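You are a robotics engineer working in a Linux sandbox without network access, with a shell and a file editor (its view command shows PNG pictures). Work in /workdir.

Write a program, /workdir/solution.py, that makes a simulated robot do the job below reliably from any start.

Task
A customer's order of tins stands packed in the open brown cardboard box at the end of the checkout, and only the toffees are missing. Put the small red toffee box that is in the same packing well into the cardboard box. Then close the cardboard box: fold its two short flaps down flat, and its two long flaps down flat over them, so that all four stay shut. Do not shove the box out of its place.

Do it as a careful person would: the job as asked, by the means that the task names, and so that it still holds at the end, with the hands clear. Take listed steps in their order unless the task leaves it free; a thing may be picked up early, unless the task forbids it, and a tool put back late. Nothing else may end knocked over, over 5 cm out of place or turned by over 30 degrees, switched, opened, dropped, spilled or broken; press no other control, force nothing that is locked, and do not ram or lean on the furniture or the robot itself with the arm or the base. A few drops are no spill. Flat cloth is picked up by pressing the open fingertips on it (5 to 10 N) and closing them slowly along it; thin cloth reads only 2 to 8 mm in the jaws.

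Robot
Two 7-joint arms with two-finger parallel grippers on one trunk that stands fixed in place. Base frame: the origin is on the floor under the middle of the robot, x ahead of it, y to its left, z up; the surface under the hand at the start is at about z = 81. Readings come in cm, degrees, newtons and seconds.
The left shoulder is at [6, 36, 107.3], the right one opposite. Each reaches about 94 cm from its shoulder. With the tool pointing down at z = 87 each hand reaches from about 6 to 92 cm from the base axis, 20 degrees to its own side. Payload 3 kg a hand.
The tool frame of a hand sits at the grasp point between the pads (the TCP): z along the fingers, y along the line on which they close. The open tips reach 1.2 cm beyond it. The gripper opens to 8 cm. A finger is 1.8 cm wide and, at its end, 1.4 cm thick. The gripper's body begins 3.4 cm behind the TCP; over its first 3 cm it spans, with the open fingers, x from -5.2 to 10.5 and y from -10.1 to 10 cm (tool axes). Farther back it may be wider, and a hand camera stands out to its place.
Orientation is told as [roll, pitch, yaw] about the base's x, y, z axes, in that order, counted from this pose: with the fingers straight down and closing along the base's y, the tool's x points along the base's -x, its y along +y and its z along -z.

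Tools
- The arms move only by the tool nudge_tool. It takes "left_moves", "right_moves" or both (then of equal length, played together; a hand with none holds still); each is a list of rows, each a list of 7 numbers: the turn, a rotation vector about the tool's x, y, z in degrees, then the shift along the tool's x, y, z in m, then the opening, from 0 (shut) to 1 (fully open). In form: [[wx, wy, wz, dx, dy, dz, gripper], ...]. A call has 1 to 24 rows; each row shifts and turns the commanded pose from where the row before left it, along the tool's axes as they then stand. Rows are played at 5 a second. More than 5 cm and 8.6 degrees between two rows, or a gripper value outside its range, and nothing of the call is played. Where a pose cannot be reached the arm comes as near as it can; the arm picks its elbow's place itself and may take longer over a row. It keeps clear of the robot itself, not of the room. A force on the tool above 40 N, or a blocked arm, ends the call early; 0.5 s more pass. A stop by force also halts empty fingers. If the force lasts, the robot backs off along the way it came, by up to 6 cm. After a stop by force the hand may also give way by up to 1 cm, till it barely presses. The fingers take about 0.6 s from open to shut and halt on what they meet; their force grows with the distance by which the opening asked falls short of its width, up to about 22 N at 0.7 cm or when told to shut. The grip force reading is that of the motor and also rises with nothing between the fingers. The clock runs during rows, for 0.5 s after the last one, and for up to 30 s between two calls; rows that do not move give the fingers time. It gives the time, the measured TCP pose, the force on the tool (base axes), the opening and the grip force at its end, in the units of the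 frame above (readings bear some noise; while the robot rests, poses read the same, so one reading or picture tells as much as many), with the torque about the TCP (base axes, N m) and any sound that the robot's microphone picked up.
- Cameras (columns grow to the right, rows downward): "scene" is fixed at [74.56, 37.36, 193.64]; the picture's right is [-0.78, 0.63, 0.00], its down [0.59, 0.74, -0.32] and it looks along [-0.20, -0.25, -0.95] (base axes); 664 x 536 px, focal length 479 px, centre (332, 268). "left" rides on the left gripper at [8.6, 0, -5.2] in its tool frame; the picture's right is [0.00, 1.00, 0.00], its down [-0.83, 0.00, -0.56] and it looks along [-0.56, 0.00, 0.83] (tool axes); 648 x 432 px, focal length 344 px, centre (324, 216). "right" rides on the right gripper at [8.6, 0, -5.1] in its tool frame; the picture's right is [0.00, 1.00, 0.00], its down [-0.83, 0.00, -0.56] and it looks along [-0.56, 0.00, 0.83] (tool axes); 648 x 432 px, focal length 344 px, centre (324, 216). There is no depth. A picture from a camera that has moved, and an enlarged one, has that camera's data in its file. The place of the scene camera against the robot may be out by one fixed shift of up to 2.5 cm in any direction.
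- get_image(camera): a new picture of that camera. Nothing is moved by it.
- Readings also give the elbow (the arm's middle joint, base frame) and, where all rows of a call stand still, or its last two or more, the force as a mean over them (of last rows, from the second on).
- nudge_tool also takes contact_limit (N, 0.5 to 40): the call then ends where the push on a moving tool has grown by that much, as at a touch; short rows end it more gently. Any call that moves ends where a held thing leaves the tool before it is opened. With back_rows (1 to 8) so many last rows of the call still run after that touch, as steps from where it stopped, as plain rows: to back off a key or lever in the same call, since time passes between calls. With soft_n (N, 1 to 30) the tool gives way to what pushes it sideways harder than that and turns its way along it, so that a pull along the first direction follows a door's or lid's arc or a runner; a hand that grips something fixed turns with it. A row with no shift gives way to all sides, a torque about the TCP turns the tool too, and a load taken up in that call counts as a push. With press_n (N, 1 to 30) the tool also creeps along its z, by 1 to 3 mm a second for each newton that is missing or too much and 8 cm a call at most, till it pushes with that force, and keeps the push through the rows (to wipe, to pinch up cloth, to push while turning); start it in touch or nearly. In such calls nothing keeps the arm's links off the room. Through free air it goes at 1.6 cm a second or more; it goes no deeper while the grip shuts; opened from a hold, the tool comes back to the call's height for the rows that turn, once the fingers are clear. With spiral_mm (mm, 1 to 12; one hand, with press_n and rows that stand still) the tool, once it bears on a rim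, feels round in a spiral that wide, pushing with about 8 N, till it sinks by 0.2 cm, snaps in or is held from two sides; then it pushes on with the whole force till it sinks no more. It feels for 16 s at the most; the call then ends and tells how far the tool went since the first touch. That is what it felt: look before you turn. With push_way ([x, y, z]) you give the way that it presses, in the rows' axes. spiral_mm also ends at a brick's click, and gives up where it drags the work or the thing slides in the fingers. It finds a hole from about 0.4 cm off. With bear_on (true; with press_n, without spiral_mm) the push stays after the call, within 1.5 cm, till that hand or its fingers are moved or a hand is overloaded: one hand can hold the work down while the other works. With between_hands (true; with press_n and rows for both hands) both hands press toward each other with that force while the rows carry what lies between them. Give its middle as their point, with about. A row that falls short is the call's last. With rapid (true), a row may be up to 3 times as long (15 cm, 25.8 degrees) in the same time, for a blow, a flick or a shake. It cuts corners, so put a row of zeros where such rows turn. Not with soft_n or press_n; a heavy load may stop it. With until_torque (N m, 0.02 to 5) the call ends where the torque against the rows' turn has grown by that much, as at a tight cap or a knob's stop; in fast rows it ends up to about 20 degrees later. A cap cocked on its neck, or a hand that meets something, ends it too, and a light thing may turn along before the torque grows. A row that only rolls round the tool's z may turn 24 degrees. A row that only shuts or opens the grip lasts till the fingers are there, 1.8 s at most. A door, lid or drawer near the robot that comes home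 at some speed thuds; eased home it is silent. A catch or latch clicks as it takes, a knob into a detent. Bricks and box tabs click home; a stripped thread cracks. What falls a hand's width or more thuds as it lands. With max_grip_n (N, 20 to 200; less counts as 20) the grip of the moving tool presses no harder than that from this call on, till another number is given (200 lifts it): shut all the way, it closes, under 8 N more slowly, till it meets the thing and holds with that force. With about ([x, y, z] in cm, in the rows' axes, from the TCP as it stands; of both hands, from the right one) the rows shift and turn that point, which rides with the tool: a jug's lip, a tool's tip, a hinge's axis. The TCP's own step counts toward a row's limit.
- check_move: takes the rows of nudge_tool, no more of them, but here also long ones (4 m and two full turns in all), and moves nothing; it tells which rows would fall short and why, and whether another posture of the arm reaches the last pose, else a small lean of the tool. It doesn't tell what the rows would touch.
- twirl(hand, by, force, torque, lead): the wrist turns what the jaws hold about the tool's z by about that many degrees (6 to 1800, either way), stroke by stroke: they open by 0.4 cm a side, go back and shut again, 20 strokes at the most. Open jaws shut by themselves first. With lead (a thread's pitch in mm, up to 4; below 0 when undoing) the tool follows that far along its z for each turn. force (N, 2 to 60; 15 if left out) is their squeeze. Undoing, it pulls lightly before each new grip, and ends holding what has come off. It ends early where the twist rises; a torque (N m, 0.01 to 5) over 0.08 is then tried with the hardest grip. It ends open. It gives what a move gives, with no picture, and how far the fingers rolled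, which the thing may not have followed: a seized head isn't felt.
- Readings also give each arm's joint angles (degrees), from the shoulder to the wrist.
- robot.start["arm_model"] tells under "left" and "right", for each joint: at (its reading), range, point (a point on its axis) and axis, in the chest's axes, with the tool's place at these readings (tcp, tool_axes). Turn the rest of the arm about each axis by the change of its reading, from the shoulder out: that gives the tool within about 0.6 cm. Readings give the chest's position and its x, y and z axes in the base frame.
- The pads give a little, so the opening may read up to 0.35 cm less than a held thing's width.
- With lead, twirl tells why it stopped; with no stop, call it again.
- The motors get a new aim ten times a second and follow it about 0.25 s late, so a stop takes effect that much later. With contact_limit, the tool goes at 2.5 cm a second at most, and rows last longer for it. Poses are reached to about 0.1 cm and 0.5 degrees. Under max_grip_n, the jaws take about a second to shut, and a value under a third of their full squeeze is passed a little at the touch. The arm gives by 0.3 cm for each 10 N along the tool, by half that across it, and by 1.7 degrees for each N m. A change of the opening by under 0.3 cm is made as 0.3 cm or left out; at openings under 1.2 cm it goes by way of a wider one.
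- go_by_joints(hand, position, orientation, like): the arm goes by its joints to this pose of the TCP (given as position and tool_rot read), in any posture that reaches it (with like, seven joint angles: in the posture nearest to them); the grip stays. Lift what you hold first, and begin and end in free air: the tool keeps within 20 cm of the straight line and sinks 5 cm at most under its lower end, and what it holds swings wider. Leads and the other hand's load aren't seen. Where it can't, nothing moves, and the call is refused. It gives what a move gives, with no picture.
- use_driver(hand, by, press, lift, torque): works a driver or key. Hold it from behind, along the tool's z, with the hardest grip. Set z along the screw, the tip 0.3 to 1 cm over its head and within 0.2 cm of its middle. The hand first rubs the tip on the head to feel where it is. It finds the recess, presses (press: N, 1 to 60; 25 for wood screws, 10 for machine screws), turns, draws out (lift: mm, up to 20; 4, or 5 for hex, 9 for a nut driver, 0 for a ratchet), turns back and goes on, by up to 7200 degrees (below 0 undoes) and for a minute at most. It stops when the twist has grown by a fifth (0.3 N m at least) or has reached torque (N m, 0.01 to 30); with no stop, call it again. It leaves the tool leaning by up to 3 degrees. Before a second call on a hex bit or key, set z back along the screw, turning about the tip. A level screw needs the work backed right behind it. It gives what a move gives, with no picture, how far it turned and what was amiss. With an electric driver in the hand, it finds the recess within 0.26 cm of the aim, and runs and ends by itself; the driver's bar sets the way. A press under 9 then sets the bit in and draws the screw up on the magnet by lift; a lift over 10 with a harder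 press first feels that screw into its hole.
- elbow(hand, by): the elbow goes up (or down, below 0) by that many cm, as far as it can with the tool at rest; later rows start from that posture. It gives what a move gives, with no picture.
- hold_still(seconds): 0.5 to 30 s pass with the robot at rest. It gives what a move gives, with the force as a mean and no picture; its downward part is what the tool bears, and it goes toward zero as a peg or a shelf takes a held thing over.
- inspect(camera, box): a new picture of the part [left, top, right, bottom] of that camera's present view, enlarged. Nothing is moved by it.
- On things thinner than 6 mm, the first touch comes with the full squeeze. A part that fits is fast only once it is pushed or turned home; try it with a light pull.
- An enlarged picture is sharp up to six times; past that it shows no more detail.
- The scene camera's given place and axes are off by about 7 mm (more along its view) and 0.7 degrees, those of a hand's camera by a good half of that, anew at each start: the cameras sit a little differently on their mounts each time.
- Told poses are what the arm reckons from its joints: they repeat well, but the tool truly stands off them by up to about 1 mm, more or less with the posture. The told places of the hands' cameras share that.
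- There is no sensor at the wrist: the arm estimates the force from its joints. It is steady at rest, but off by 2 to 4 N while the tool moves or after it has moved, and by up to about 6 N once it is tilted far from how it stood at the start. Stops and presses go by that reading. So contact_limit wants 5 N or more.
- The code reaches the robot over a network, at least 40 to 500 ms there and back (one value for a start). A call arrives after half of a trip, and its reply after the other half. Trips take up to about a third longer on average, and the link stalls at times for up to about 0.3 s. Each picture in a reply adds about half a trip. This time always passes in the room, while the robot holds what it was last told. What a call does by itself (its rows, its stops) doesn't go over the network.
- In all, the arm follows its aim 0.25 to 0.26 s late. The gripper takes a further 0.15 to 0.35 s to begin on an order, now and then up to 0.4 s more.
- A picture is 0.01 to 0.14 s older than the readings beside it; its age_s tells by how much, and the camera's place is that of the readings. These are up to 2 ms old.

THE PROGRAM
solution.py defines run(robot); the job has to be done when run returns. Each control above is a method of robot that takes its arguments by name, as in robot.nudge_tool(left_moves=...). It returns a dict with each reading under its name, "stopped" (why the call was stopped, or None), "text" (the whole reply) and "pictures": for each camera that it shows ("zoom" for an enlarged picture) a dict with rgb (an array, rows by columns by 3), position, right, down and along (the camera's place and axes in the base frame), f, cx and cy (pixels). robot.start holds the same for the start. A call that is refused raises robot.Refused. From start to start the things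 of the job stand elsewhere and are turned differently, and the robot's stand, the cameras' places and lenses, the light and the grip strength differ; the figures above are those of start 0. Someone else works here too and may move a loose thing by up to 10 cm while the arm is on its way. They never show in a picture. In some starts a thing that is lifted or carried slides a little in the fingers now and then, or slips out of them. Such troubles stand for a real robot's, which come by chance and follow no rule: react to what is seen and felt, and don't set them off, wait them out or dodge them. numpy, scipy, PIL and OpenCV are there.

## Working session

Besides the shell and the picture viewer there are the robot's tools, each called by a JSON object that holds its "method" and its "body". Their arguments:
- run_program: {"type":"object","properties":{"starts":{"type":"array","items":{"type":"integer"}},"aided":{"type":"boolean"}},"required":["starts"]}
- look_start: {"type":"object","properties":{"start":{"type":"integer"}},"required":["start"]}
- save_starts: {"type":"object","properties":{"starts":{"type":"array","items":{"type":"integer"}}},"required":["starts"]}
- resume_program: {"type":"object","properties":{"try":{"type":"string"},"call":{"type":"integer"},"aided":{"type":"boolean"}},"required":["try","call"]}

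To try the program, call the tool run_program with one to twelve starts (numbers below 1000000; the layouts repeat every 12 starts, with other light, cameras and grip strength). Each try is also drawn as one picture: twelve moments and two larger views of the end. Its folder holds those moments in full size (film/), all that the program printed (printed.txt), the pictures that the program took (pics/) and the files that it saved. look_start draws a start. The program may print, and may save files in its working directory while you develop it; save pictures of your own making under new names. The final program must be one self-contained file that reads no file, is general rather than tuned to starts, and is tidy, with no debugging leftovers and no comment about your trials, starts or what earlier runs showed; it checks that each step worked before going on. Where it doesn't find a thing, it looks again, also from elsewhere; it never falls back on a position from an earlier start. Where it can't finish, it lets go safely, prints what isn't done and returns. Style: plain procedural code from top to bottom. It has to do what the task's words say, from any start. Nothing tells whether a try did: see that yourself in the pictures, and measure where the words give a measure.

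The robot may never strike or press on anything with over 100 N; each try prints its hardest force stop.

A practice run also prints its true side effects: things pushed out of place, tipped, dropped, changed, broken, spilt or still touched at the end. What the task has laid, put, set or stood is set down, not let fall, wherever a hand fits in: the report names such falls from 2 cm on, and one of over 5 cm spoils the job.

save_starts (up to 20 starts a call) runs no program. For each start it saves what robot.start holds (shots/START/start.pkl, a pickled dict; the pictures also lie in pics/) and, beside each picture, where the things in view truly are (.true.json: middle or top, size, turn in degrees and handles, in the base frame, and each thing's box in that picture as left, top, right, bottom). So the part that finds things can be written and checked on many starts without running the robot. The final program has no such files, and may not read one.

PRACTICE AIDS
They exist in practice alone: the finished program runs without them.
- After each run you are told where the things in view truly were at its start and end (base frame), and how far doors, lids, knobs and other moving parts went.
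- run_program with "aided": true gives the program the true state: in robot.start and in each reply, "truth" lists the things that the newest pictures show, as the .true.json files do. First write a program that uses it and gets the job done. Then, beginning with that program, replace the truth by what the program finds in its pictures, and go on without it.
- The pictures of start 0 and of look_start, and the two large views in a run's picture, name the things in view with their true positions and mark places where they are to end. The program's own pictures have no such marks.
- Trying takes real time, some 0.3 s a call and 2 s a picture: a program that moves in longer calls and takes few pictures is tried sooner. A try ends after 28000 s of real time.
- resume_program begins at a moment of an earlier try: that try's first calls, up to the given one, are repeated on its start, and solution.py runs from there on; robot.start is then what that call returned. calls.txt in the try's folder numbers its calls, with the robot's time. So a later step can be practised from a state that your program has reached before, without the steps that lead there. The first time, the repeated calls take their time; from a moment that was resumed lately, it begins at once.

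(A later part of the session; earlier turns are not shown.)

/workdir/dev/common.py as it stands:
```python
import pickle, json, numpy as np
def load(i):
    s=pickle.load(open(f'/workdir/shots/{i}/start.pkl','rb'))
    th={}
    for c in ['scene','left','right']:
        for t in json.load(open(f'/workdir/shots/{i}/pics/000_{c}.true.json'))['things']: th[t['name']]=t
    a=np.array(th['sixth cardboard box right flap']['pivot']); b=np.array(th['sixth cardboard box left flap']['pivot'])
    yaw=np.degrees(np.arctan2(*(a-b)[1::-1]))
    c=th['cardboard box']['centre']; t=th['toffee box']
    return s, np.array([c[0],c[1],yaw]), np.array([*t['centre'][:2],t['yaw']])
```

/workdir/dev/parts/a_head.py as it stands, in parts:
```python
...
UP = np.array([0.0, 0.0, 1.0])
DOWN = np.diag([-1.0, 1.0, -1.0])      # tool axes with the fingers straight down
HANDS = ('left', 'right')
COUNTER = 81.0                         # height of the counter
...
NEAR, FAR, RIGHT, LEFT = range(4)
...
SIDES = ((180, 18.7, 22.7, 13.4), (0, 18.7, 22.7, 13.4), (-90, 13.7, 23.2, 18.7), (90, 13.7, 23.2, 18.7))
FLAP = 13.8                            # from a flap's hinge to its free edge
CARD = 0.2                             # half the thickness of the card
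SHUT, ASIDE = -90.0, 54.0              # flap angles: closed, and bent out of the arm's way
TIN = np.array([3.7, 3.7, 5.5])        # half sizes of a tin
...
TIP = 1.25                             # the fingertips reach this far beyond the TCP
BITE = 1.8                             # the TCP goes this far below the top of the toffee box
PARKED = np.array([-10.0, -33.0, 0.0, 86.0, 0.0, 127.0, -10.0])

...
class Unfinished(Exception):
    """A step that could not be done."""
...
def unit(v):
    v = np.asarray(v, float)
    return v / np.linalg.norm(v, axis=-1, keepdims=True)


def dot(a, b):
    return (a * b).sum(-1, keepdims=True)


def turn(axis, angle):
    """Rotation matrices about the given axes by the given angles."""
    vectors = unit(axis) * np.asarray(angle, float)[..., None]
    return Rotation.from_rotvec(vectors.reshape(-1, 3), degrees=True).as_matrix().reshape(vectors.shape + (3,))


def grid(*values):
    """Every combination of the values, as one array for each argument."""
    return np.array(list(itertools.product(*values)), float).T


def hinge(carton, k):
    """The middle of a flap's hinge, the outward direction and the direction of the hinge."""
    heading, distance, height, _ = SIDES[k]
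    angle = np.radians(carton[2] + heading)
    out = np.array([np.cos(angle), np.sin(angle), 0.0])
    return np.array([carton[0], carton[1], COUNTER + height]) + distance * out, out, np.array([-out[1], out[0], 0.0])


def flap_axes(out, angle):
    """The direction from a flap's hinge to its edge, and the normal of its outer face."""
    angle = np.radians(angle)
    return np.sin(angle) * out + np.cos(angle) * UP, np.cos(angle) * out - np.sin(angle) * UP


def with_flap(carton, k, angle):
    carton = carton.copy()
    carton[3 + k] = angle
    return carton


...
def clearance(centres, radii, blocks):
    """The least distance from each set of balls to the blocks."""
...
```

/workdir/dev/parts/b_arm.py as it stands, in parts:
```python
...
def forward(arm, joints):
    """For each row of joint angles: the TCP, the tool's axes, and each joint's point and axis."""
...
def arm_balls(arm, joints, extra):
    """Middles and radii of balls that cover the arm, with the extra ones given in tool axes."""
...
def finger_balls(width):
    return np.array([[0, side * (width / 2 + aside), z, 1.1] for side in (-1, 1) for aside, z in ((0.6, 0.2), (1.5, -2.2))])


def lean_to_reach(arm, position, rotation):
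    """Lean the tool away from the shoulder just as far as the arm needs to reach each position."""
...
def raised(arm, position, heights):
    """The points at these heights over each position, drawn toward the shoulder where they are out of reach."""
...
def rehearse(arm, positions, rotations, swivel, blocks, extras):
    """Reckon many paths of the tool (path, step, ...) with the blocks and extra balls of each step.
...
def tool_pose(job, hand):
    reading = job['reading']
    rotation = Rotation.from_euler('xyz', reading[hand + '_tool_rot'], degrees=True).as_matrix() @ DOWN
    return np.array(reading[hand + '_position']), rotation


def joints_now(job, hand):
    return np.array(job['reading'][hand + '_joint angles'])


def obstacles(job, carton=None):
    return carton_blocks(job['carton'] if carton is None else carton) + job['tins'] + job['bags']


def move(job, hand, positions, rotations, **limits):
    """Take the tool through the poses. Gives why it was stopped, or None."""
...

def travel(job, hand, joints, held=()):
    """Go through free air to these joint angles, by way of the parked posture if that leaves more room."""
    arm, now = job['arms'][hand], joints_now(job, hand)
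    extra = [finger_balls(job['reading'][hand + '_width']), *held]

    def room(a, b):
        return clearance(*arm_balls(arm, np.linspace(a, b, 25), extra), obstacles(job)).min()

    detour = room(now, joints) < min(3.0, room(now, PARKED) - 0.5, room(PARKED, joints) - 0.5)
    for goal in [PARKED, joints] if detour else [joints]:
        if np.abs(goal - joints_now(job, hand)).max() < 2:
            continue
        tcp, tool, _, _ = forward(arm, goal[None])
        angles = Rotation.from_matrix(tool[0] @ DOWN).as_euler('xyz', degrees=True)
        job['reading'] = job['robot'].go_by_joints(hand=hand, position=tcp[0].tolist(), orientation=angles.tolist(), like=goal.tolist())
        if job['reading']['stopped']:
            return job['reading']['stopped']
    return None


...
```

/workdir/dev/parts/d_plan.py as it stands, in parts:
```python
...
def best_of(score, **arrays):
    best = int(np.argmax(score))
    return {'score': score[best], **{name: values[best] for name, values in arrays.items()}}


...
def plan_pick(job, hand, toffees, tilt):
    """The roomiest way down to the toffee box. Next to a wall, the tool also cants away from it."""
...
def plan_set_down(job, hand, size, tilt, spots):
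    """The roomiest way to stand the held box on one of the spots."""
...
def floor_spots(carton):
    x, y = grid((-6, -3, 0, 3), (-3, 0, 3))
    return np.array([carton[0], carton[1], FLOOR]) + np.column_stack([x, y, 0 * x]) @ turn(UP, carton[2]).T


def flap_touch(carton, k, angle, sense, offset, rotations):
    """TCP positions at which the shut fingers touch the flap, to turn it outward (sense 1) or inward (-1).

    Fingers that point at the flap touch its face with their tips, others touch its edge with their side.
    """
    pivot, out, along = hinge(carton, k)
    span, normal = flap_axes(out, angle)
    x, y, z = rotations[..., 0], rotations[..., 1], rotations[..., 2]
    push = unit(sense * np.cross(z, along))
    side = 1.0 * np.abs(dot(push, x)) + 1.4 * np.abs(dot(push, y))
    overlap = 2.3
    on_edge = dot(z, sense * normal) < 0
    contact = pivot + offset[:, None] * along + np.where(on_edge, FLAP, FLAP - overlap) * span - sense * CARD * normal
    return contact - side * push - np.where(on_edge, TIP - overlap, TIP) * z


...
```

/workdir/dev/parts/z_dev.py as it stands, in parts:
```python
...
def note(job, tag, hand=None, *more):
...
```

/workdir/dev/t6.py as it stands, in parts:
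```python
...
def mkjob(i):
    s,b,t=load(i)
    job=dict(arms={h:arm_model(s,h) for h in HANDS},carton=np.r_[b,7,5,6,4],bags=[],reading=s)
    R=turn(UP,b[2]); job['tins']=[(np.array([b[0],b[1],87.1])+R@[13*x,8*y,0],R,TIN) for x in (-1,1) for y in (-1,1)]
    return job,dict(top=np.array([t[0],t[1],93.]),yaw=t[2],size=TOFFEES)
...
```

```bash
cd /workdir/dev/parts; python - <<'EOF'
import re
s=open('a_head.py').read()
s=s.replace("PARKED = np.array([-10.0, -33.0, 0.0, 86.0, 0.0, 127.0, -10.0])","PARKED = np.array([-5.0, -40.0, -4.0, 94.0, 10.0, 115.0, -42.0])   # an arm's joints with its hand high and looking at the work")
s=s.replace("BITE = 1.8 ","BITE = 2.0 ")
s=s.replace("SHUT, ASIDE = -90.0, 54.0              # flap angles: closed, and bent out of the arm's way","SHUT = -90.0\nASIDE = (36.0, 53.0)                   # angles to which a flap may be bent out of an arm's way")
open('a_head.py','w').write(s)

s=open('b_arm.py').read()
i=s.index('def travel(')
s=s[:i]+'''def retrace(job, hand, positions, rotations):
    """Go back to the start of a path from wherever on it the tool is."""
    here = int(np.argmin(np.linalg.norm(positions - tool_pose(job, hand)[0], axis=1)))
    if move(job, hand, positions[:max(here, 1)][::-1], rotations[:max(here, 1)][::-1]):
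        raise Unfinished(f'the {hand} hand was stopped on its way back')


def go(job, hand, joints, splits=2):
    """Drive the arm to these joint angles, in shorter stretches if the robot finds no way."""
    tcp, tool, _, _ = forward(job['arms'][hand], joints[None])
    angles = Rotation.from_matrix(tool[0] @ DOWN).as_euler('xyz', degrees=True)
    try:
        job['reading'] = job['robot'].go_by_joints(hand=hand, position=tcp[0].tolist(), orientation=angles.tolist(), like=joints.tolist())
    except job['robot'].Refused:
        if not splits:
            raise
        note(job, ' refused', hand)  # DEV
        return go(job, hand, (joints_now(job, hand) + joints) / 2, splits - 1) or go(job, hand, joints, splits - 1)
    return job['reading']['stopped']


def travel(job, hand, joints, held=()):
    """Go through free air to these joint angles, in an arch if that leaves more room. Gives why it was stopped, or None."""
    arm, now = job['arms'][hand], joints_now(job, hand)
    if np.abs(joints - now).max() < 3:
        return None
    extra = [finger_balls(job['reading'][hand + '_width']), *held]
    best, most = None, -np.inf
    for lift in (0, 10, 20, 30):
        via = (now + joints) / 2 - lift * np.eye(7)[1]
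        way = np.vstack([np.linspace(now, via, 13)[1:], np.linspace(via, joints, 13)[:-1]])
        room = min(4.0, clearance(*arm_balls(arm, way, extra), obstacles(job)).min())
        if room > most + 0.3:
            best, most = [via, joints] if lift else [joints], room
    if len(best) > 1 or most < 3: note(job, ' travel', hand, len(best), round(most, 1))  # DEV
    for goal in best:
        stopped = go(job, hand, goal)
        if stopped:
            return stopped
    return None


def bring(job, hand, joints):
    stopped = travel(job, hand, joints)
    if stopped:
        raise Unfinished(f'the way of the {hand} arm was blocked: {stopped}')
'''
open('b_arm.py','w').write(s)

s=open('d_plan.py').read()
i=s.index('def flap_touch(')
s=s[:i]+'''def plan_packing(job, toffees):
    """Choose the hand, its hold on the toffee box, and how far the near flap has to be out of the way."""
    picks, options = {}, []
    for aside in [job['carton'][3 + NEAR]] + [angle for angle in ASIDE if angle > job['carton'][3 + NEAR] + 8]:
        then = {**job, 'carton': with_flap(job['carton'], NEAR, aside)}
        for tilt, hand in itertools.product((0, -18, 18), HANDS):
            if (hand, tilt) not in picks:
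                picks[hand, tilt] = plan_pick(job, hand, toffees, tilt)
            if picks[hand, tilt]['room'] > 0.5:
                down = plan_set_down(then, hand, toffees['size'], tilt, floor_spots(job['carton']))
                room = min(picks[hand, tilt]['room'], down['room'])
                options.append({'hand': hand, 'tilt': tilt, 'aside': aside, 'room': room, 'pick': picks[hand, tilt]})
                if room > 2.2:
                    return options[-1]
    return max(options, key=lambda option: option['room'] - 0.01 * option['aside'], default={'room': -np.inf})


def flap_touch(carton, k, angle, sense, offset, rotations):
    """TCP positions at which the shut fingers touch the flap, to turn it outward (sense 1) or inward (-1).

    Fingers that point at the flap touch its face with their tips, others touch its edge with their side.
    """
    pivot, out, along = hinge(carton, k)
    span, normal = flap_axes(out, angle)
    x, y, z = rotations[..., 0], rotations[..., 1], rotations[..., 2]
    push = unit(sense * np.cross(z, along))
    overlap = 2.3
    on_edge = dot(z, sense * normal) < 0
    side = 0.9 * np.abs(dot(push, x)) + np.where(on_edge, 1.9, 1.4) * np.abs(dot(push, y))
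    contact = pivot + offset[:, None] * along + np.where(on_edge, FLAP, FLAP - overlap) * span - sense * CARD * normal
    return contact - side * push - np.where(on_edge, TIP - overlap, TIP) * z


def plan_swing(job, hand, k, goal):
    """The roomiest way for this hand to push a flap round to the goal angle.

    The path has five poses on the way in, then the arc, which begins a little behind the flap, and five on the way out.
    """
    arm, carton = job['arms'][hand], job['carton']
    begin = carton[3 + k]
    sense = np.sign(goal - begin)
    _, _, along = hinge(carton, k)
    offset, roll, swivel = grid(np.linspace(-0.8, 0.8, 9) * SIDES[k][3], (0, 90, 180, 270), (-35, 0, 35))
    upright = turn(UP, carton[2] + roll) @ DOWN
    angles = np.r_[begin - 13 * sense, np.linspace(begin, goal, int(abs(goal - begin) / 9) + 2)]
    positions, rotations, wanted = [], [], []
    for angle in angles:
        # A flap that leans outward is scooped up from below, since a level push would only wedge it.
        wanted.append(turn(along, max(0, min(angle, begin) - 18) if sense < 0 else 0) @ upright)
        rotation = wanted[-1]
        for _ in range(3):
            rotation, _ = lean_to_reach(arm, flap_touch(carton, k, angle, sense, offset, rotation), wanted[-1])
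        positions.append(flap_touch(carton, k, angle, sense, offset, rotation))
        rotations.append(rotation)
    entry = positions[0] - 4.5 * rotations[0][..., 2]
    way_in = raised(arm, entry, entry[:, 2:] + np.linspace(1, 0, 5) * (COUNTER + 49 - entry[:, 2:]))
    way_out = raised(arm, positions[-1], positions[-1][:, 2:] + np.linspace(0.2, 1, 5) * (COUNTER + 49 - positions[-1][:, 2:]))
    positions = np.concatenate([way_in, np.stack(positions, 1), way_out], 1)
    rotations = np.concatenate([lean_to_reach(arm, way_in[:, :4], wanted[0][:, None])[0], rotations[0][:, None],
                                np.stack(rotations, 1), lean_to_reach(arm, way_out, upright[:, None])[0]], 1)
    blocks = [obstacles(job, with_flap(carton, k, angle)) for angle in [begin] * 6 + list(angles[1:]) + [goal] * 5]
    extras = [[finger_balls(0)]] * 5 + [[]] * (len(blocks) - 5)
    joints, room = rehearse(arm, positions, rotations, swivel, blocks, extras)
    lean = np.degrees(np.arccos(np.clip(-rotations[:, 5, 2, 2], -1, 1)))
    score = (np.minimum(room, 2.5) - 0.02 * lean - 0.04 * np.abs(offset) - 0.002 * np.abs(swivel)
             - 0.002 * np.abs(joints[:, 6] + 20))
    return {'hand': hand, **best_of(score, room=room, joints=joints, positions=positions, rotations=rotations,
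                                    lean=lean, offset=offset, roll=roll, swivel=swivel,  # DEV
                                    )}
'''
open('d_plan.py','w').write(s)
EOF
cd /workdir; cat > dev/t11.py <<'EOF'
exec(open('dev/t6.py').read().split("if __name__")[0])
def brief(plan): return ' '.join(f"{k}={round(float(v), 1) if not isinstance(v, str) else v}" for k, v in plan.items() if not isinstance(v,dict) and np.ndim(v) == 0)
for i in range(12):
    job,tof=mkjob(i); print(i,job['carton'][:3]); t0=time.time()
    def sw(k,goal):
        t0=time.time()
        p=max((plan_swing(job,h,k,goal) for h in HANDS),key=lambda p:p['score']); print('   ',k,goal,brief(p),round(time.time()-t0,1)); return p
    p=plan_packing(job,tof); print('  ',brief(p),brief(p['pick']),round(time.time()-t0,1))
    if p['aside']>10:
        sw(NEAR,p['aside']); job['carton']=with_flap(job['carton'],NEAR,p['aside'])
    for k in range(4):
        p=sw(k,SHUT)
        if p['room']<1.2 and k==FAR:
            s=LEFT if p['hand']=='left' else RIGHT
            for a in ASIDE:
                j=job['carton']; sw(s,a); job['carton']=with_flap(j,s,a); p=sw(k,SHUT)
                if p['room']>1.2: break
                job['carton']=j
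        job['carton']=with_flap(job['carton'],k,SHUT)
EOF
python dev/t11.py
```

```text
0 [66.1 27.3  2.1]
   hand=left tilt=-18.0 aside=7.0 room=2.5 score=2.4 room=2.8 cant=0.0 swivel=-60.0 2.1
    0 -90.0 hand=left score=2.2 room=2.6 lean=0.0 offset=0.0 roll=180.0 swivel=0.0 0.4
    1 -90.0 hand=left score=0.8 room=1.5 lean=29.0 offset=0.0 roll=0.0 swivel=0.0 0.4
    2 -90.0 hand=left score=2.4 room=2.6 lean=0.0 offset=0.0 roll=270.0 swivel=0.0 0.5
    3 -90.0 hand=left score=2.3 room=2.6 lean=0.0 offset=0.0 roll=90.0 swivel=0.0 0.3
1 [67.4  9.1 -5.1]
   hand=left tilt=0.0 aside=36.0 room=2.8 score=2.0 room=2.8 cant=15.0 swivel=-60.0 6.9
    0 36.0 hand=right score=2.5 room=2.5 lean=0.0 offset=0.0 roll=90.0 swivel=0.0 0.3
    0 -90.0 hand=right score=2.0 room=2.6 lean=18.0 offset=0.0 roll=180.0 swivel=0.0 0.6
    1 -90.0 hand=left score=-1.3 room=-0.2 lean=47.5 offset=2.7 roll=0.0 swivel=0.0 0.5
    3 36.0 hand=left score=2.4 room=2.7 lean=0.0 offset=0.0 roll=270.0 swivel=0.0 0.3
    1 -90.0 hand=left score=-1.0 room=0.1 lean=45.0 offset=5.4 roll=0.0 swivel=0.0 0.4
    3 53.0 hand=left score=2.4 room=2.7 lean=0.0 offset=0.0 roll=270.0 swivel=0.0 0.3
    1 -90.0 hand=left score=-0.6 room=0.6 lean=43.0 offset=8.0 roll=0.0 swivel=0.0 0.4
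    2 -90.0 hand=left score=2.1 room=2.6 lean=0.0 offset=-7.5 roll=270.0 swivel=0.0 0.8
    3 -90.0 hand=left score=2.3 room=2.6 lean=0.0 offset=0.0 roll=90.0 swivel=0.0 0.7
2 [65.7 14.3 -5.2]
   hand=left tilt=-18.0 aside=7.0 room=2.4 score=3.0 room=6.3 cant=0.0 swivel=-60.0 2.7
    0 -90.0 hand=right score=2.3 room=2.6 lean=0.0 offset=0.0 roll=180.0 swivel=0.0 0.7
    1 -90.0 hand=left score=0.0 room=0.9 lean=35.5 offset=2.7 roll=0.0 swivel=0.0 0.6
    3 36.0 hand=left score=2.4 room=2.7 lean=0.0 offset=0.0 roll=270.0 swivel=0.0 0.4
    1 -90.0 hand=left score=0.2 room=1.1 lean=34.0 offset=5.4 roll=0.0 swivel=0.0 0.4
    3 53.0 hand=left score=2.4 room=2.7 lean=0.0 offset=0.0 roll=270.0 swivel=0.0 0.5
    1 -90.0 hand=left score=0.3 room=1.3 lean=33.0 offset=8.0 roll=0.0 swivel=0.0 0.5
    2 -90.0 hand=left score=2.4 room=2.6 lean=0.0 offset=0.0 roll=270.0 swivel=0.0 0.6
    3 -90.0 hand=left score=1.6 room=2.6 lean=35.0 offset=0.0 roll=90.0 swivel=0.0 0.4
3 [67.6 16.7  4.9]
   hand=left tilt=18.0 aside=7.0 room=2.5 score=3.2 room=6.4 cant=0.0 swivel=0.0 3.6
    0 -90.0 hand=right score=2.3 room=2.6 lean=0.0 offset=0.0 roll=180.0 swivel=0.0 1.2
    1 -90.0 hand=left score=-0.3 room=0.6 lean=35.5 offset=2.7 roll=0.0 swivel=0.0 0.6
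    3 36.0 hand=left score=2.4 room=2.7 lean=0.0 offset=0.0 roll=270.0 swivel=0.0 0.4
    1 -90.0 hand=left score=-0.1 room=0.9 lean=33.5 offset=5.4 roll=0.0 swivel=0.0 0.5
    3 53.0 hand=left score=2.4 room=2.7 lean=0.0 offset=0.0 roll=270.0 swivel=0.0 0.5
    1 -90.0 hand=left score=0.3 room=1.3 lean=31.5 offset=8.0 roll=0.0 swivel=0.0 0.4
    2 -90.0 hand=left score=2.3 room=2.6 lean=0.0 offset=-3.7 roll=270.0 swivel=0.0 0.6
    3 -90.0 hand=left score=1.6 room=2.6 lean=35.0 offset=0.0 roll=90.0 swivel=0.0 0.4
4 [70.9 18.1 -4.1]
   hand=left tilt=0.0 aside=36.0 room=3.0 score=3.1 room=4.7 cant=0.0 swivel=0.0 3.9
    0 36.0 hand=left score=2.4 room=2.7 lean=0.0 offset=0.0 roll=0.0 swivel=0.0 0.3
    0 -90.0 hand=right score=2.0 room=2.6 lean=18.0 offset=0.0 roll=180.0 swivel=0.0 0.6
    1 -90.0 hand=left score=-1.3 room=-0.1 lean=52.5 offset=2.7 roll=0.0 swivel=0.0 0.3
    3 36.0 hand=left score=2.4 room=2.7 lean=0.0 offset=0.0 roll=270.0 swivel=0.0 0.3
    1 -90.0 hand=left score=-1.1 room=0.1 lean=51.0 offset=5.4 roll=0.0 swivel=0.0 0.3
    3 53.0 hand=left score=2.4 room=2.7 lean=0.0 offset=0.0 roll=270.0 swivel=0.0 0.3
    1 -90.0 hand=left score=-0.9 room=0.5 lean=50.0 offset=8.0 roll=0.0 swivel=0.0 0.3
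    2 -90.0 hand=left score=2.3 room=2.6 lean=0.0 offset=-3.7 roll=270.0 swivel=0.0 0.5
    3 -90.0 hand=left score=2.3 room=2.6 lean=0.0 offset=0.0 roll=90.0 swivel=0.0 0.4
5 [70.4  6.6 -6.7]
   hand=left tilt=0.0 aside=36.0 room=2.4 score=2.1 room=2.4 cant=0.0 swivel=-30.0 3.5
    0 36.0 hand=right score=2.5 room=2.5 lean=0.0 offset=0.0 roll=90.0 swivel=0.0 0.3
    0 -90.0 hand=right score=2.0 room=2.6 lean=18.0 offset=0.0 roll=180.0 swivel=0.0 0.7
    1 -90.0 hand=left score=-4.2 room=-2.5 lean=64.0 offset=8.0 roll=0.0 swivel=0.0 0.4
    3 36.0 hand=left score=2.4 room=2.7 lean=0.0 offset=0.0 roll=270.0 swivel=0.0 0.4
    1 -90.0 hand=left score=-2.4 room=-0.8 lean=64.0 offset=8.0 roll=0.0 swivel=0.0 0.4
    3 53.0 hand=left score=2.4 room=2.7 lean=0.0 offset=0.0 roll=270.0 swivel=0.0 0.4
    1 -90.0 hand=left score=-2.1 room=-0.3 lean=63.5 offset=10.7 roll=0.0 swivel=0.0 1.0
    2 -90.0 hand=left score=2.0 room=2.6 lean=0.0 offset=-11.2 roll=270.0 swivel=0.0 0.6
    3 -90.0 hand=left score=2.3 room=2.6 lean=0.0 offset=0.0 roll=90.0 swivel=0.0 0.6
6 [64.   1.6 -1.4]
   hand=right tilt=0.0 aside=36.0 room=3.0 score=3.1 room=7.6 cant=0.0 swivel=0.0 6.1
    0 36.0 hand=right score=2.4 room=2.5 lean=0.0 offset=0.0 roll=90.0 swivel=0.0 0.4
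    0 -90.0 hand=right score=1.9 room=2.6 lean=18.0 offset=0.0 roll=180.0 swivel=0.0 0.7
    1 -90.0 hand=left score=-1.3 room=-0.1 lean=45.0 offset=2.7 roll=270.0 swivel=0.0 0.5
    3 36.0 hand=left score=2.4 room=2.7 lean=0.0 offset=0.0 roll=270.0 swivel=0.0 0.4
    1 -90.0 hand=left score=-0.9 room=0.2 lean=38.5 offset=5.4 roll=0.0 swivel=0.0 0.5
    3 53.0 hand=left score=2.4 room=2.7 lean=0.0 offset=0.0 roll=270.0 swivel=0.0 0.4
    1 -90.0 hand=left score=-0.2 room=0.9 lean=35.5 offset=8.0 roll=0.0 swivel=0.0 0.5
    2 -90.0 hand=right score=2.0 room=2.6 lean=0.0 offset=3.7 roll=270.0 swivel=-35.0 0.6
    3 -90.0 hand=left score=2.2 room=2.6 lean=0.0 offset=0.0 roll=90.0 swivel=-35.0 0.5
7 [64.3 -4.4 -4. ]
   hand=left tilt=0.0 aside=36.0 room=2.4 score=3.0 room=3.1 cant=0.0 swivel=-30.0 5.1
    0 36.0 hand=right score=2.4 room=2.5 lean=0.0 offset=0.0 roll=90.0 swivel=0.0 0.3
    0 -90.0 hand=right score=1.9 room=2.6 lean=18.0 offset=0.0 roll=180.0 swivel=0.0 0.7
    1 -90.0 hand=right score=-0.6 room=0.3 lean=35.5 offset=-2.7 roll=0.0 swivel=0.0 0.6
    2 36.0 hand=right score=2.4 room=2.7 lean=0.0 offset=0.0 roll=90.0 swivel=0.0 0.4
    1 -90.0 hand=right score=-0.3 room=0.6 lean=32.5 offset=-5.4 roll=0.0 swivel=0.0 0.6
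    2 53.0 hand=right score=2.4 room=2.7 lean=0.0 offset=0.0 roll=90.0 swivel=0.0 0.4
    1 -90.0 hand=right score=0.3 room=1.3 lean=29.5 offset=-8.0 roll=0.0 swivel=0.0 0.6
    2 -90.0 hand=right score=1.4 room=2.6 lean=35.0 offset=3.7 roll=270.0 swivel=-35.0 0.5
    3 -90.0 hand=left score=2.2 room=2.6 lean=0.0 offset=0.0 roll=90.0 swivel=-35.0 0.5
8 [ 63.7 -10.2  -6.7]
   hand=right tilt=-18.0 aside=7.0 room=2.5 score=3.2 room=4.7 cant=0.0 swivel=0.0 2.9
    0 -90.0 hand=right score=2.3 room=2.6 lean=0.0 offset=0.0 roll=180.0 swivel=0.0 0.5
    1 -90.0 hand=right score=0.3 room=1.1 lean=27.0 offset=-2.7 roll=0.0 swivel=0.0 0.4
    2 36.0 hand=right score=2.4 room=2.7 lean=0.0 offset=0.0 roll=90.0 swivel=0.0 0.3
    1 -90.0 hand=right score=0.6 room=1.4 lean=24.0 offset=-5.4 roll=0.0 swivel=0.0 0.5
    2 -90.0 hand=right score=1.7 room=2.6 lean=18.0 offset=3.7 roll=270.0 swivel=-35.0 0.6
    3 -90.0 hand=right score=2.3 room=2.6 lean=0.0 offset=3.7 roll=90.0 swivel=0.0 0.8
9 [72.7  1.  -4. ]
   hand=right tilt=0.0 aside=53.0 room=3.2 score=2.2 room=3.5 cant=-15.0 swivel=60.0 4.3
    0 53.0 hand=right score=2.4 room=2.5 lean=0.0 offset=0.0 roll=90.0 swivel=0.0 0.4
    0 -90.0 hand=right score=1.6 room=2.6 lean=35.0 offset=0.0 roll=180.0 swivel=0.0 0.8
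    1 -90.0 hand=right score=-4.9 room=-3.2 lean=64.0 offset=-8.0 roll=0.0 swivel=35.0 0.3
    2 36.0 hand=right score=2.4 room=2.7 lean=0.0 offset=0.0 roll=90.0 swivel=0.0 0.4
    1 -90.0 hand=left score=-5.2 room=-3.3 lean=64.0 offset=10.7 roll=0.0 swivel=35.0 0.3
    2 53.0 hand=right score=2.4 room=2.7 lean=0.0 offset=0.0 roll=90.0 swivel=0.0 0.5
    1 -90.0 hand=left score=-5.2 room=-3.3 lean=64.0 offset=10.7 roll=0.0 swivel=35.0 0.2
    2 -90.0 hand=right score=2.0 room=2.6 lean=0.0 offset=3.7 roll=270.0 swivel=-35.0 0.5
    3 -90.0 hand=left score=2.3 room=2.6 lean=0.0 offset=0.0 roll=90.0 swivel=0.0 0.5
10 [68.6 16.6 -2.8]
   hand=left tilt=0.0 aside=36.0 room=3.0 score=3.3 room=7.2 cant=0.0 swivel=0.0 4.0
    0 36.0 hand=right score=2.5 room=2.5 lean=0.0 offset=0.0 roll=90.0 swivel=0.0 0.4
    0 -90.0 hand=right score=2.0 room=2.6 lean=18.0 offset=0.0 roll=180.0 swivel=0.0 0.8
    1 -90.0 hand=left score=-0.6 room=0.4 lean=43.0 offset=2.7 roll=0.0 swivel=0.0 0.4
    3 36.0 hand=left score=2.4 room=2.7 lean=0.0 offset=0.0 roll=270.0 swivel=0.0 0.3
    1 -90.0 hand=left score=-0.5 room=0.6 lean=41.5 offset=5.4 roll=0.0 swivel=0.0 0.5
    3 53.0 hand=left score=2.4 room=2.7 lean=0.0 offset=0.0 roll=270.0 swivel=0.0 0.3
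    1 -90.0 hand=left score=-0.2 room=1.0 lean=40.0 offset=8.0 roll=0.0 swivel=0.0 0.4
    2 -90.0 hand=left score=2.3 room=2.6 lean=0.0 offset=-3.7 roll=270.0 swivel=0.0 0.4
    3 -90.0 hand=left score=2.3 room=2.6 lean=0.0 offset=0.0 roll=90.0 swivel=0.0 0.5
11 [67.5 23.   3.8]
   hand=left tilt=-18.0 aside=7.0 room=2.5 score=2.6 room=7.5 cant=-8.0 swivel=0.0 2.0
    0 -90.0 hand=right score=2.3 room=2.6 lean=0.0 offset=0.0 roll=180.0 swivel=0.0 0.5
    1 -90.0 hand=left score=0.2 room=1.0 lean=33.0 offset=2.7 roll=0.0 swivel=0.0 0.5
    3 36.0 hand=left score=2.4 room=2.7 lean=0.0 offset=0.0 roll=270.0 swivel=0.0 0.4
    1 -90.0 hand=left score=0.4 room=1.3 lean=31.5 offset=5.4 roll=0.0 swivel=0.0 0.4
    2 -90.0 hand=left score=2.4 room=2.6 lean=0.0 offset=0.0 roll=270.0 swivel=0.0 0.5
    3 -90.0 hand=left score=1.9 room=2.6 lean=18.0 offset=0.0 roll=90.0 swivel=0.0 0.4
```

```bash
cd /workdir/dev/parts; cp d_plan.py /workdir/dev/d_plan_shut.py; python - <<'EOF'
s=open('d_plan.py').read()
i=s.index('def flap_touch(')
s=s[:i]+'''def flap_touch(carton, k, angle, sense, offset, rotations):
    """TCP positions at which the open hand, astride the flap, turns it outward (sense 1) or inward (-1).

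    The hinder finger does the work: with its tip where it points at the flap's face, else with its pad on the edge.
    """
    pivot, out, along = hinge(carton, k)
    span, normal = flap_axes(out, angle)
    x, y, z = rotations[..., 0], rotations[..., 1], rotations[..., 2]
    push = sense * np.cross(z, along)
    overlap = 2.1
    on_edge = dot(z, sense * normal) < 0
    contact = pivot + offset[:, None] * along + np.where(on_edge, FLAP, FLAP - overlap) * span - sense * CARD * normal
    return contact + 4 * np.sign(dot(push, y)) * y - 0.9 * dot(push, x) * x - np.where(on_edge, TIP - overlap, TIP) * z


def plan_swing(job, hand, k, goal):
    """The roomiest way for this hand to push a flap round to the goal angle.

    The path has five poses on the way in, then the arc, which begins a little behind the flap, and five on the way out.
    """
    arm, carton = job['arms'][hand], job['carton']
    begin = carton[3 + k]
    sense = np.sign(goal - begin)
    _, out, along = hinge(carton, k)
    offset, roll, swivel = grid(np.linspace(-0.8, 0.8, 9) * SIDES[k][3], (-90, 90), (-35, 0, 35))
    upright = turn(UP, carton[2] + SIDES[k][0] + roll) @ DOWN
    angles = np.r_[begin - 9 * sense, np.linspace(begin, goal, int(abs(goal - begin) / 9) + 2)]
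    positions, rotations, wanted = [], [], []
    for angle in angles:
        # A flap that leans outward is scooped up from below, since a level push would only wedge it.
        wanted.append(turn(along, max(0, min(angle, begin) - 18) if sense < 0 else 0) @ upright)
        rotation = wanted[-1]
        for _ in range(4):
            rotation, _ = lean_to_reach(arm, flap_touch(carton, k, angle, sense, offset, rotation), wanted[-1])
        positions.append(flap_touch(carton, k, angle, sense, offset, rotation))
        rotations.append(rotation)
    entry = positions[0] - 4.5 * rotations[0][..., 2]
    way_in = raised(arm, entry, entry[:, 2:] + np.linspace(1, 0, 5) * (COUNTER + 49 - entry[:, 2:]))
    way_out = raised(arm, positions[-1], positions[-1][:, 2:] + np.linspace(0.2, 1, 5) * (COUNTER + 49 - positions[-1][:, 2:]))
    positions = np.concatenate([way_in, np.stack(positions, 1), way_out], 1)
    rotations = np.concatenate([lean_to_reach(arm, way_in[:, :4], wanted[0][:, None])[0], rotations[0][:, None],
                                np.stack(rotations, 1), lean_to_reach(arm, way_out, upright[:, None])[0]], 1)
    blocks = [obstacles(job, with_flap(carton, k, angle)) for angle in [begin] * 6 + list(angles[1:]) + [goal] * 5]
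    extras = [[finger_balls(8)]] * 5 + [[]] * (len(blocks) - 5)
    joints, room = rehearse(arm, positions, rotations, swivel, blocks, extras)
    lean = np.degrees(np.arccos(np.clip(-rotations[:, 5, 2, 2], -1, 1)))
    score = (np.minimum(room, 2.5) - 0.02 * lean - 0.04 * np.abs(offset) - 0.002 * np.abs(swivel)
             - 0.002 * np.abs(joints[:, 6] + 20))
    return {'hand': hand, **best_of(score, room=room, joints=joints, positions=positions, rotations=rotations,
                                    lean=lean, offset=offset, roll=roll, swivel=swivel,  # DEV
                                    )}
'''
open('d_plan.py','w').write(s)
EOF
cd /workdir; python dev/t11.py
```

```text
0 [66.1 27.3  2.1]
   hand=left tilt=-18.0 aside=7.0 room=2.5 score=2.4 room=2.8 cant=0.0 swivel=-60.0 2.7
    0 -90.0 hand=left score=2.2 room=2.3 lean=0.0 offset=0.0 roll=90.0 swivel=0.0 0.5
    1 -90.0 hand=left score=1.3 room=1.8 lean=13.5 offset=-2.7 roll=-90.0 swivel=0.0 0.3
    2 -90.0 hand=right score=1.8 room=2.4 lean=0.0 offset=-11.2 roll=90.0 swivel=0.0 0.5
    3 -90.0 hand=left score=2.4 room=2.4 lean=0.0 offset=0.0 roll=-90.0 swivel=0.0 0.5
1 [67.4  9.1 -5.1]
   hand=left tilt=0.0 aside=36.0 room=2.8 score=2.0 room=2.8 cant=15.0 swivel=-60.0 5.0
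    0 36.0 hand=right score=2.5 room=2.9 lean=0.0 offset=0.0 roll=-90.0 swivel=0.0 0.2
    0 -90.0 hand=right score=1.5 room=1.9 lean=18.0 offset=0.0 roll=-90.0 swivel=0.0 0.4
    1 -90.0 hand=left score=0.4 room=1.1 lean=28.5 offset=0.0 roll=-90.0 swivel=0.0 0.4
    3 36.0 hand=left score=2.5 room=2.7 lean=0.0 offset=0.0 roll=-90.0 swivel=0.0 0.3
    1 -90.0 hand=left score=0.5 room=1.3 lean=26.5 offset=2.7 roll=-90.0 swivel=0.0 0.4
    2 -90.0 hand=right score=2.3 room=2.4 lean=0.0 offset=0.0 roll=90.0 swivel=0.0 0.5
    3 -90.0 hand=left score=1.5 room=1.9 lean=18.0 offset=0.0 roll=-90.0 swivel=0.0 0.5
2 [65.7 14.3 -5.2]
   hand=left tilt=-18.0 aside=7.0 room=2.4 score=3.0 room=6.3 cant=0.0 swivel=-60.0 2.9
    0 -90.0 hand=right score=2.3 room=2.3 lean=0.0 offset=0.0 roll=-90.0 swivel=0.0 0.6
    1 -90.0 hand=left score=1.1 room=1.6 lean=19.0 offset=0.0 roll=-90.0 swivel=0.0 0.4
    2 -90.0 hand=right score=2.2 room=2.3 lean=0.0 offset=0.0 roll=90.0 swivel=0.0 0.6
    3 -90.0 hand=left score=2.4 room=2.4 lean=0.0 offset=0.0 roll=-90.0 swivel=0.0 0.5
3 [67.6 16.7  4.9]
   hand=left tilt=18.0 aside=7.0 room=2.5 score=3.2 room=6.4 cant=0.0 swivel=0.0 4.0
    0 -90.0 hand=right score=2.3 room=2.3 lean=0.0 offset=0.0 roll=-90.0 swivel=0.0 0.4
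    1 -90.0 hand=left score=0.9 room=1.7 lean=18.0 offset=2.7 roll=90.0 swivel=0.0 0.3
    2 -90.0 hand=right score=1.9 room=2.2 lean=0.0 offset=-3.7 roll=90.0 swivel=0.0 0.5
    3 -90.0 hand=left score=2.4 room=2.4 lean=0.0 offset=0.0 roll=-90.0 swivel=0.0 0.4
4 [70.9 18.1 -4.1]
   hand=left tilt=0.0 aside=36.0 room=3.0 score=3.1 room=4.7 cant=0.0 swivel=0.0 4.7
    0 36.0 hand=right score=2.5 room=2.9 lean=0.0 offset=0.0 roll=-90.0 swivel=0.0 0.3
    0 -90.0 hand=left score=1.4 room=1.9 lean=18.0 offset=0.0 roll=90.0 swivel=0.0 0.8
    1 -90.0 hand=left score=0.4 room=1.1 lean=31.0 offset=0.0 roll=-90.0 swivel=0.0 0.6
    3 36.0 hand=left score=2.5 room=2.7 lean=0.0 offset=0.0 roll=-90.0 swivel=0.0 0.3
    1 -90.0 hand=left score=0.4 room=1.1 lean=31.0 offset=0.0 roll=-90.0 swivel=0.0 0.4
    3 53.0 hand=left score=2.5 room=2.7 lean=0.0 offset=0.0 roll=-90.0 swivel=0.0 0.5
    1 -90.0 hand=left score=0.4 room=1.1 lean=31.0 offset=0.0 roll=-90.0 swivel=0.0 0.6
    2 -90.0 hand=right score=1.9 room=2.4 lean=0.0 offset=-7.5 roll=90.0 swivel=0.0 0.5
    3 -90.0 hand=left score=2.4 room=2.4 lean=0.0 offset=0.0 roll=-90.0 swivel=0.0 0.5
5 [70.4  6.6 -6.7]
   hand=left tilt=0.0 aside=36.0 room=2.4 score=2.1 room=2.4 cant=0.0 swivel=-30.0 4.6
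    0 36.0 hand=right score=2.5 room=2.9 lean=0.0 offset=0.0 roll=-90.0 swivel=0.0 0.3
    0 -90.0 hand=right score=1.5 room=1.9 lean=18.0 offset=0.0 roll=-90.0 swivel=0.0 0.5
    1 -90.0 hand=left score=-0.3 room=0.7 lean=43.5 offset=0.0 roll=-90.0 swivel=0.0 0.5
    3 36.0 hand=left score=2.5 room=2.7 lean=0.0 offset=0.0 roll=-90.0 swivel=0.0 0.3
    1 -90.0 hand=left score=-0.2 room=0.9 lean=38.0 offset=5.4 roll=-90.0 swivel=0.0 0.3
    3 53.0 hand=left score=2.5 room=2.7 lean=0.0 offset=0.0 roll=-90.0 swivel=0.0 0.2
    1 -90.0 hand=left score=-0.2 room=0.9 lean=36.0 offset=8.0 roll=-90.0 swivel=0.0 0.3
    2 -90.0 hand=right score=1.9 room=2.0 lean=0.0 offset=0.0 roll=90.0 swivel=0.0 0.4
    3 -90.0 hand=left score=2.4 room=2.4 lean=0.0 offset=0.0 roll=-90.0 swivel=0.0 0.5
6 [64.   1.6 -1.4]
   hand=right tilt=0.0 aside=36.0 room=3.0 score=3.1 room=7.6 cant=0.0 swivel=0.0 5.7
    0 36.0 hand=right score=2.5 room=2.9 lean=0.0 offset=0.0 roll=-90.0 swivel=0.0 0.2
    0 -90.0 hand=right score=1.5 room=1.9 lean=18.0 offset=0.0 roll=-90.0 swivel=0.0 0.5
    1 -90.0 hand=left score=0.7 room=1.6 lean=20.5 offset=5.4 roll=90.0 swivel=0.0 0.5
    2 -90.0 hand=right score=1.6 room=1.7 lean=0.0 offset=0.0 roll=90.0 swivel=0.0 0.4
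    3 -90.0 hand=left score=2.4 room=2.4 lean=0.0 offset=0.0 roll=-90.0 swivel=0.0 0.4
7 [64.3 -4.4 -4. ]
   hand=left tilt=0.0 aside=36.0 room=2.4 score=3.0 room=3.1 cant=0.0 swivel=-30.0 6.2
    0 36.0 hand=right score=2.5 room=2.9 lean=0.0 offset=0.0 roll=-90.0 swivel=0.0 0.2
    0 -90.0 hand=right score=1.5 room=1.9 lean=18.0 offset=0.0 roll=-90.0 swivel=0.0 0.4
    1 -90.0 hand=right score=0.9 room=1.7 lean=16.0 offset=-5.4 roll=-90.0 swivel=-35.0 0.3
    2 -90.0 hand=right score=1.6 room=1.7 lean=0.0 offset=0.0 roll=90.0 swivel=0.0 0.4
    3 -90.0 hand=left score=2.4 room=2.4 lean=0.0 offset=0.0 roll=-90.0 swivel=0.0 0.4
8 [ 63.7 -10.2  -6.7]
   hand=right tilt=-18.0 aside=7.0 room=2.5 score=3.2 room=4.7 cant=0.0 swivel=0.0 3.5
    0 -90.0 hand=right score=2.3 room=2.3 lean=0.0 offset=0.0 roll=-90.0 swivel=0.0 0.3
    1 -90.0 hand=right score=0.7 room=1.2 lean=17.0 offset=2.7 roll=90.0 swivel=0.0 0.4
    2 -90.0 hand=right score=1.7 room=1.7 lean=0.0 offset=0.0 roll=90.0 swivel=0.0 0.5
    3 -90.0 hand=left score=2.4 room=2.4 lean=0.0 offset=0.0 roll=-90.0 swivel=0.0 0.5
9 [72.7  1.  -4. ]
   hand=right tilt=0.0 aside=53.0 room=3.2 score=2.2 room=3.5 cant=-15.0 swivel=60.0 4.5
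    0 53.0 hand=right score=2.4 room=2.9 lean=0.0 offset=0.0 roll=-90.0 swivel=0.0 0.2
    0 -90.0 hand=right score=1.2 room=1.9 lean=35.0 offset=0.0 roll=-90.0 swivel=0.0 0.4
    1 -90.0 hand=right score=-1.8 room=-0.4 lean=41.0 offset=-10.7 roll=90.0 swivel=0.0 0.3
    2 36.0 hand=right score=2.4 room=2.8 lean=0.0 offset=0.0 roll=90.0 swivel=0.0 0.2
    1 -90.0 hand=right score=-0.8 room=0.7 lean=41.0 offset=-10.7 roll=-90.0 swivel=0.0 0.3
    2 53.0 hand=right score=2.4 room=2.8 lean=0.0 offset=0.0 roll=90.0 swivel=0.0 0.2
    1 -90.0 hand=right score=-0.8 room=0.6 lean=46.0 offset=-8.0 roll=90.0 swivel=0.0 0.3
    2 -90.0 hand=right score=1.7 room=1.8 lean=0.0 offset=0.0 roll=90.0 swivel=0.0 0.3
    3 -90.0 hand=left score=2.4 room=2.4 lean=0.0 offset=0.0 roll=-90.0 swivel=0.0 0.3
10 [68.6 16.6 -2.8]
   hand=left tilt=0.0 aside=36.0 room=3.0 score=3.3 room=7.2 cant=0.0 swivel=0.0 4.5
    0 36.0 hand=right score=2.5 room=2.9 lean=0.0 offset=0.0 roll=-90.0 swivel=0.0 0.3
    0 -90.0 hand=right score=1.5 room=1.9 lean=18.0 offset=0.0 roll=-90.0 swivel=0.0 0.5
    1 -90.0 hand=left score=0.8 room=1.4 lean=24.5 offset=0.0 roll=-90.0 swivel=0.0 0.4
    2 -90.0 hand=right score=2.1 room=2.4 lean=0.0 offset=-3.7 roll=90.0 swivel=0.0 0.5
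    3 -90.0 hand=left score=2.4 room=2.4 lean=0.0 offset=0.0 roll=-90.0 swivel=0.0 0.5
11 [67.5 23.   3.8]
   hand=left tilt=-18.0 aside=7.0 room=2.5 score=2.6 room=7.5 cant=-8.0 swivel=0.0 2.3
    0 -90.0 hand=left score=2.2 room=2.3 lean=0.0 offset=0.0 roll=90.0 swivel=0.0 0.5
    1 -90.0 hand=left score=1.2 room=1.7 lean=17.0 offset=0.0 roll=-90.0 swivel=0.0 0.3
    2 -90.0 hand=right score=2.0 room=2.4 lean=0.0 offset=-7.5 roll=90.0 swivel=0.0 0.6
    3 -90.0 hand=left score=2.4 room=2.4 lean=0.0 offset=0.0 roll=-90.0 swivel=0.0 0.5
```

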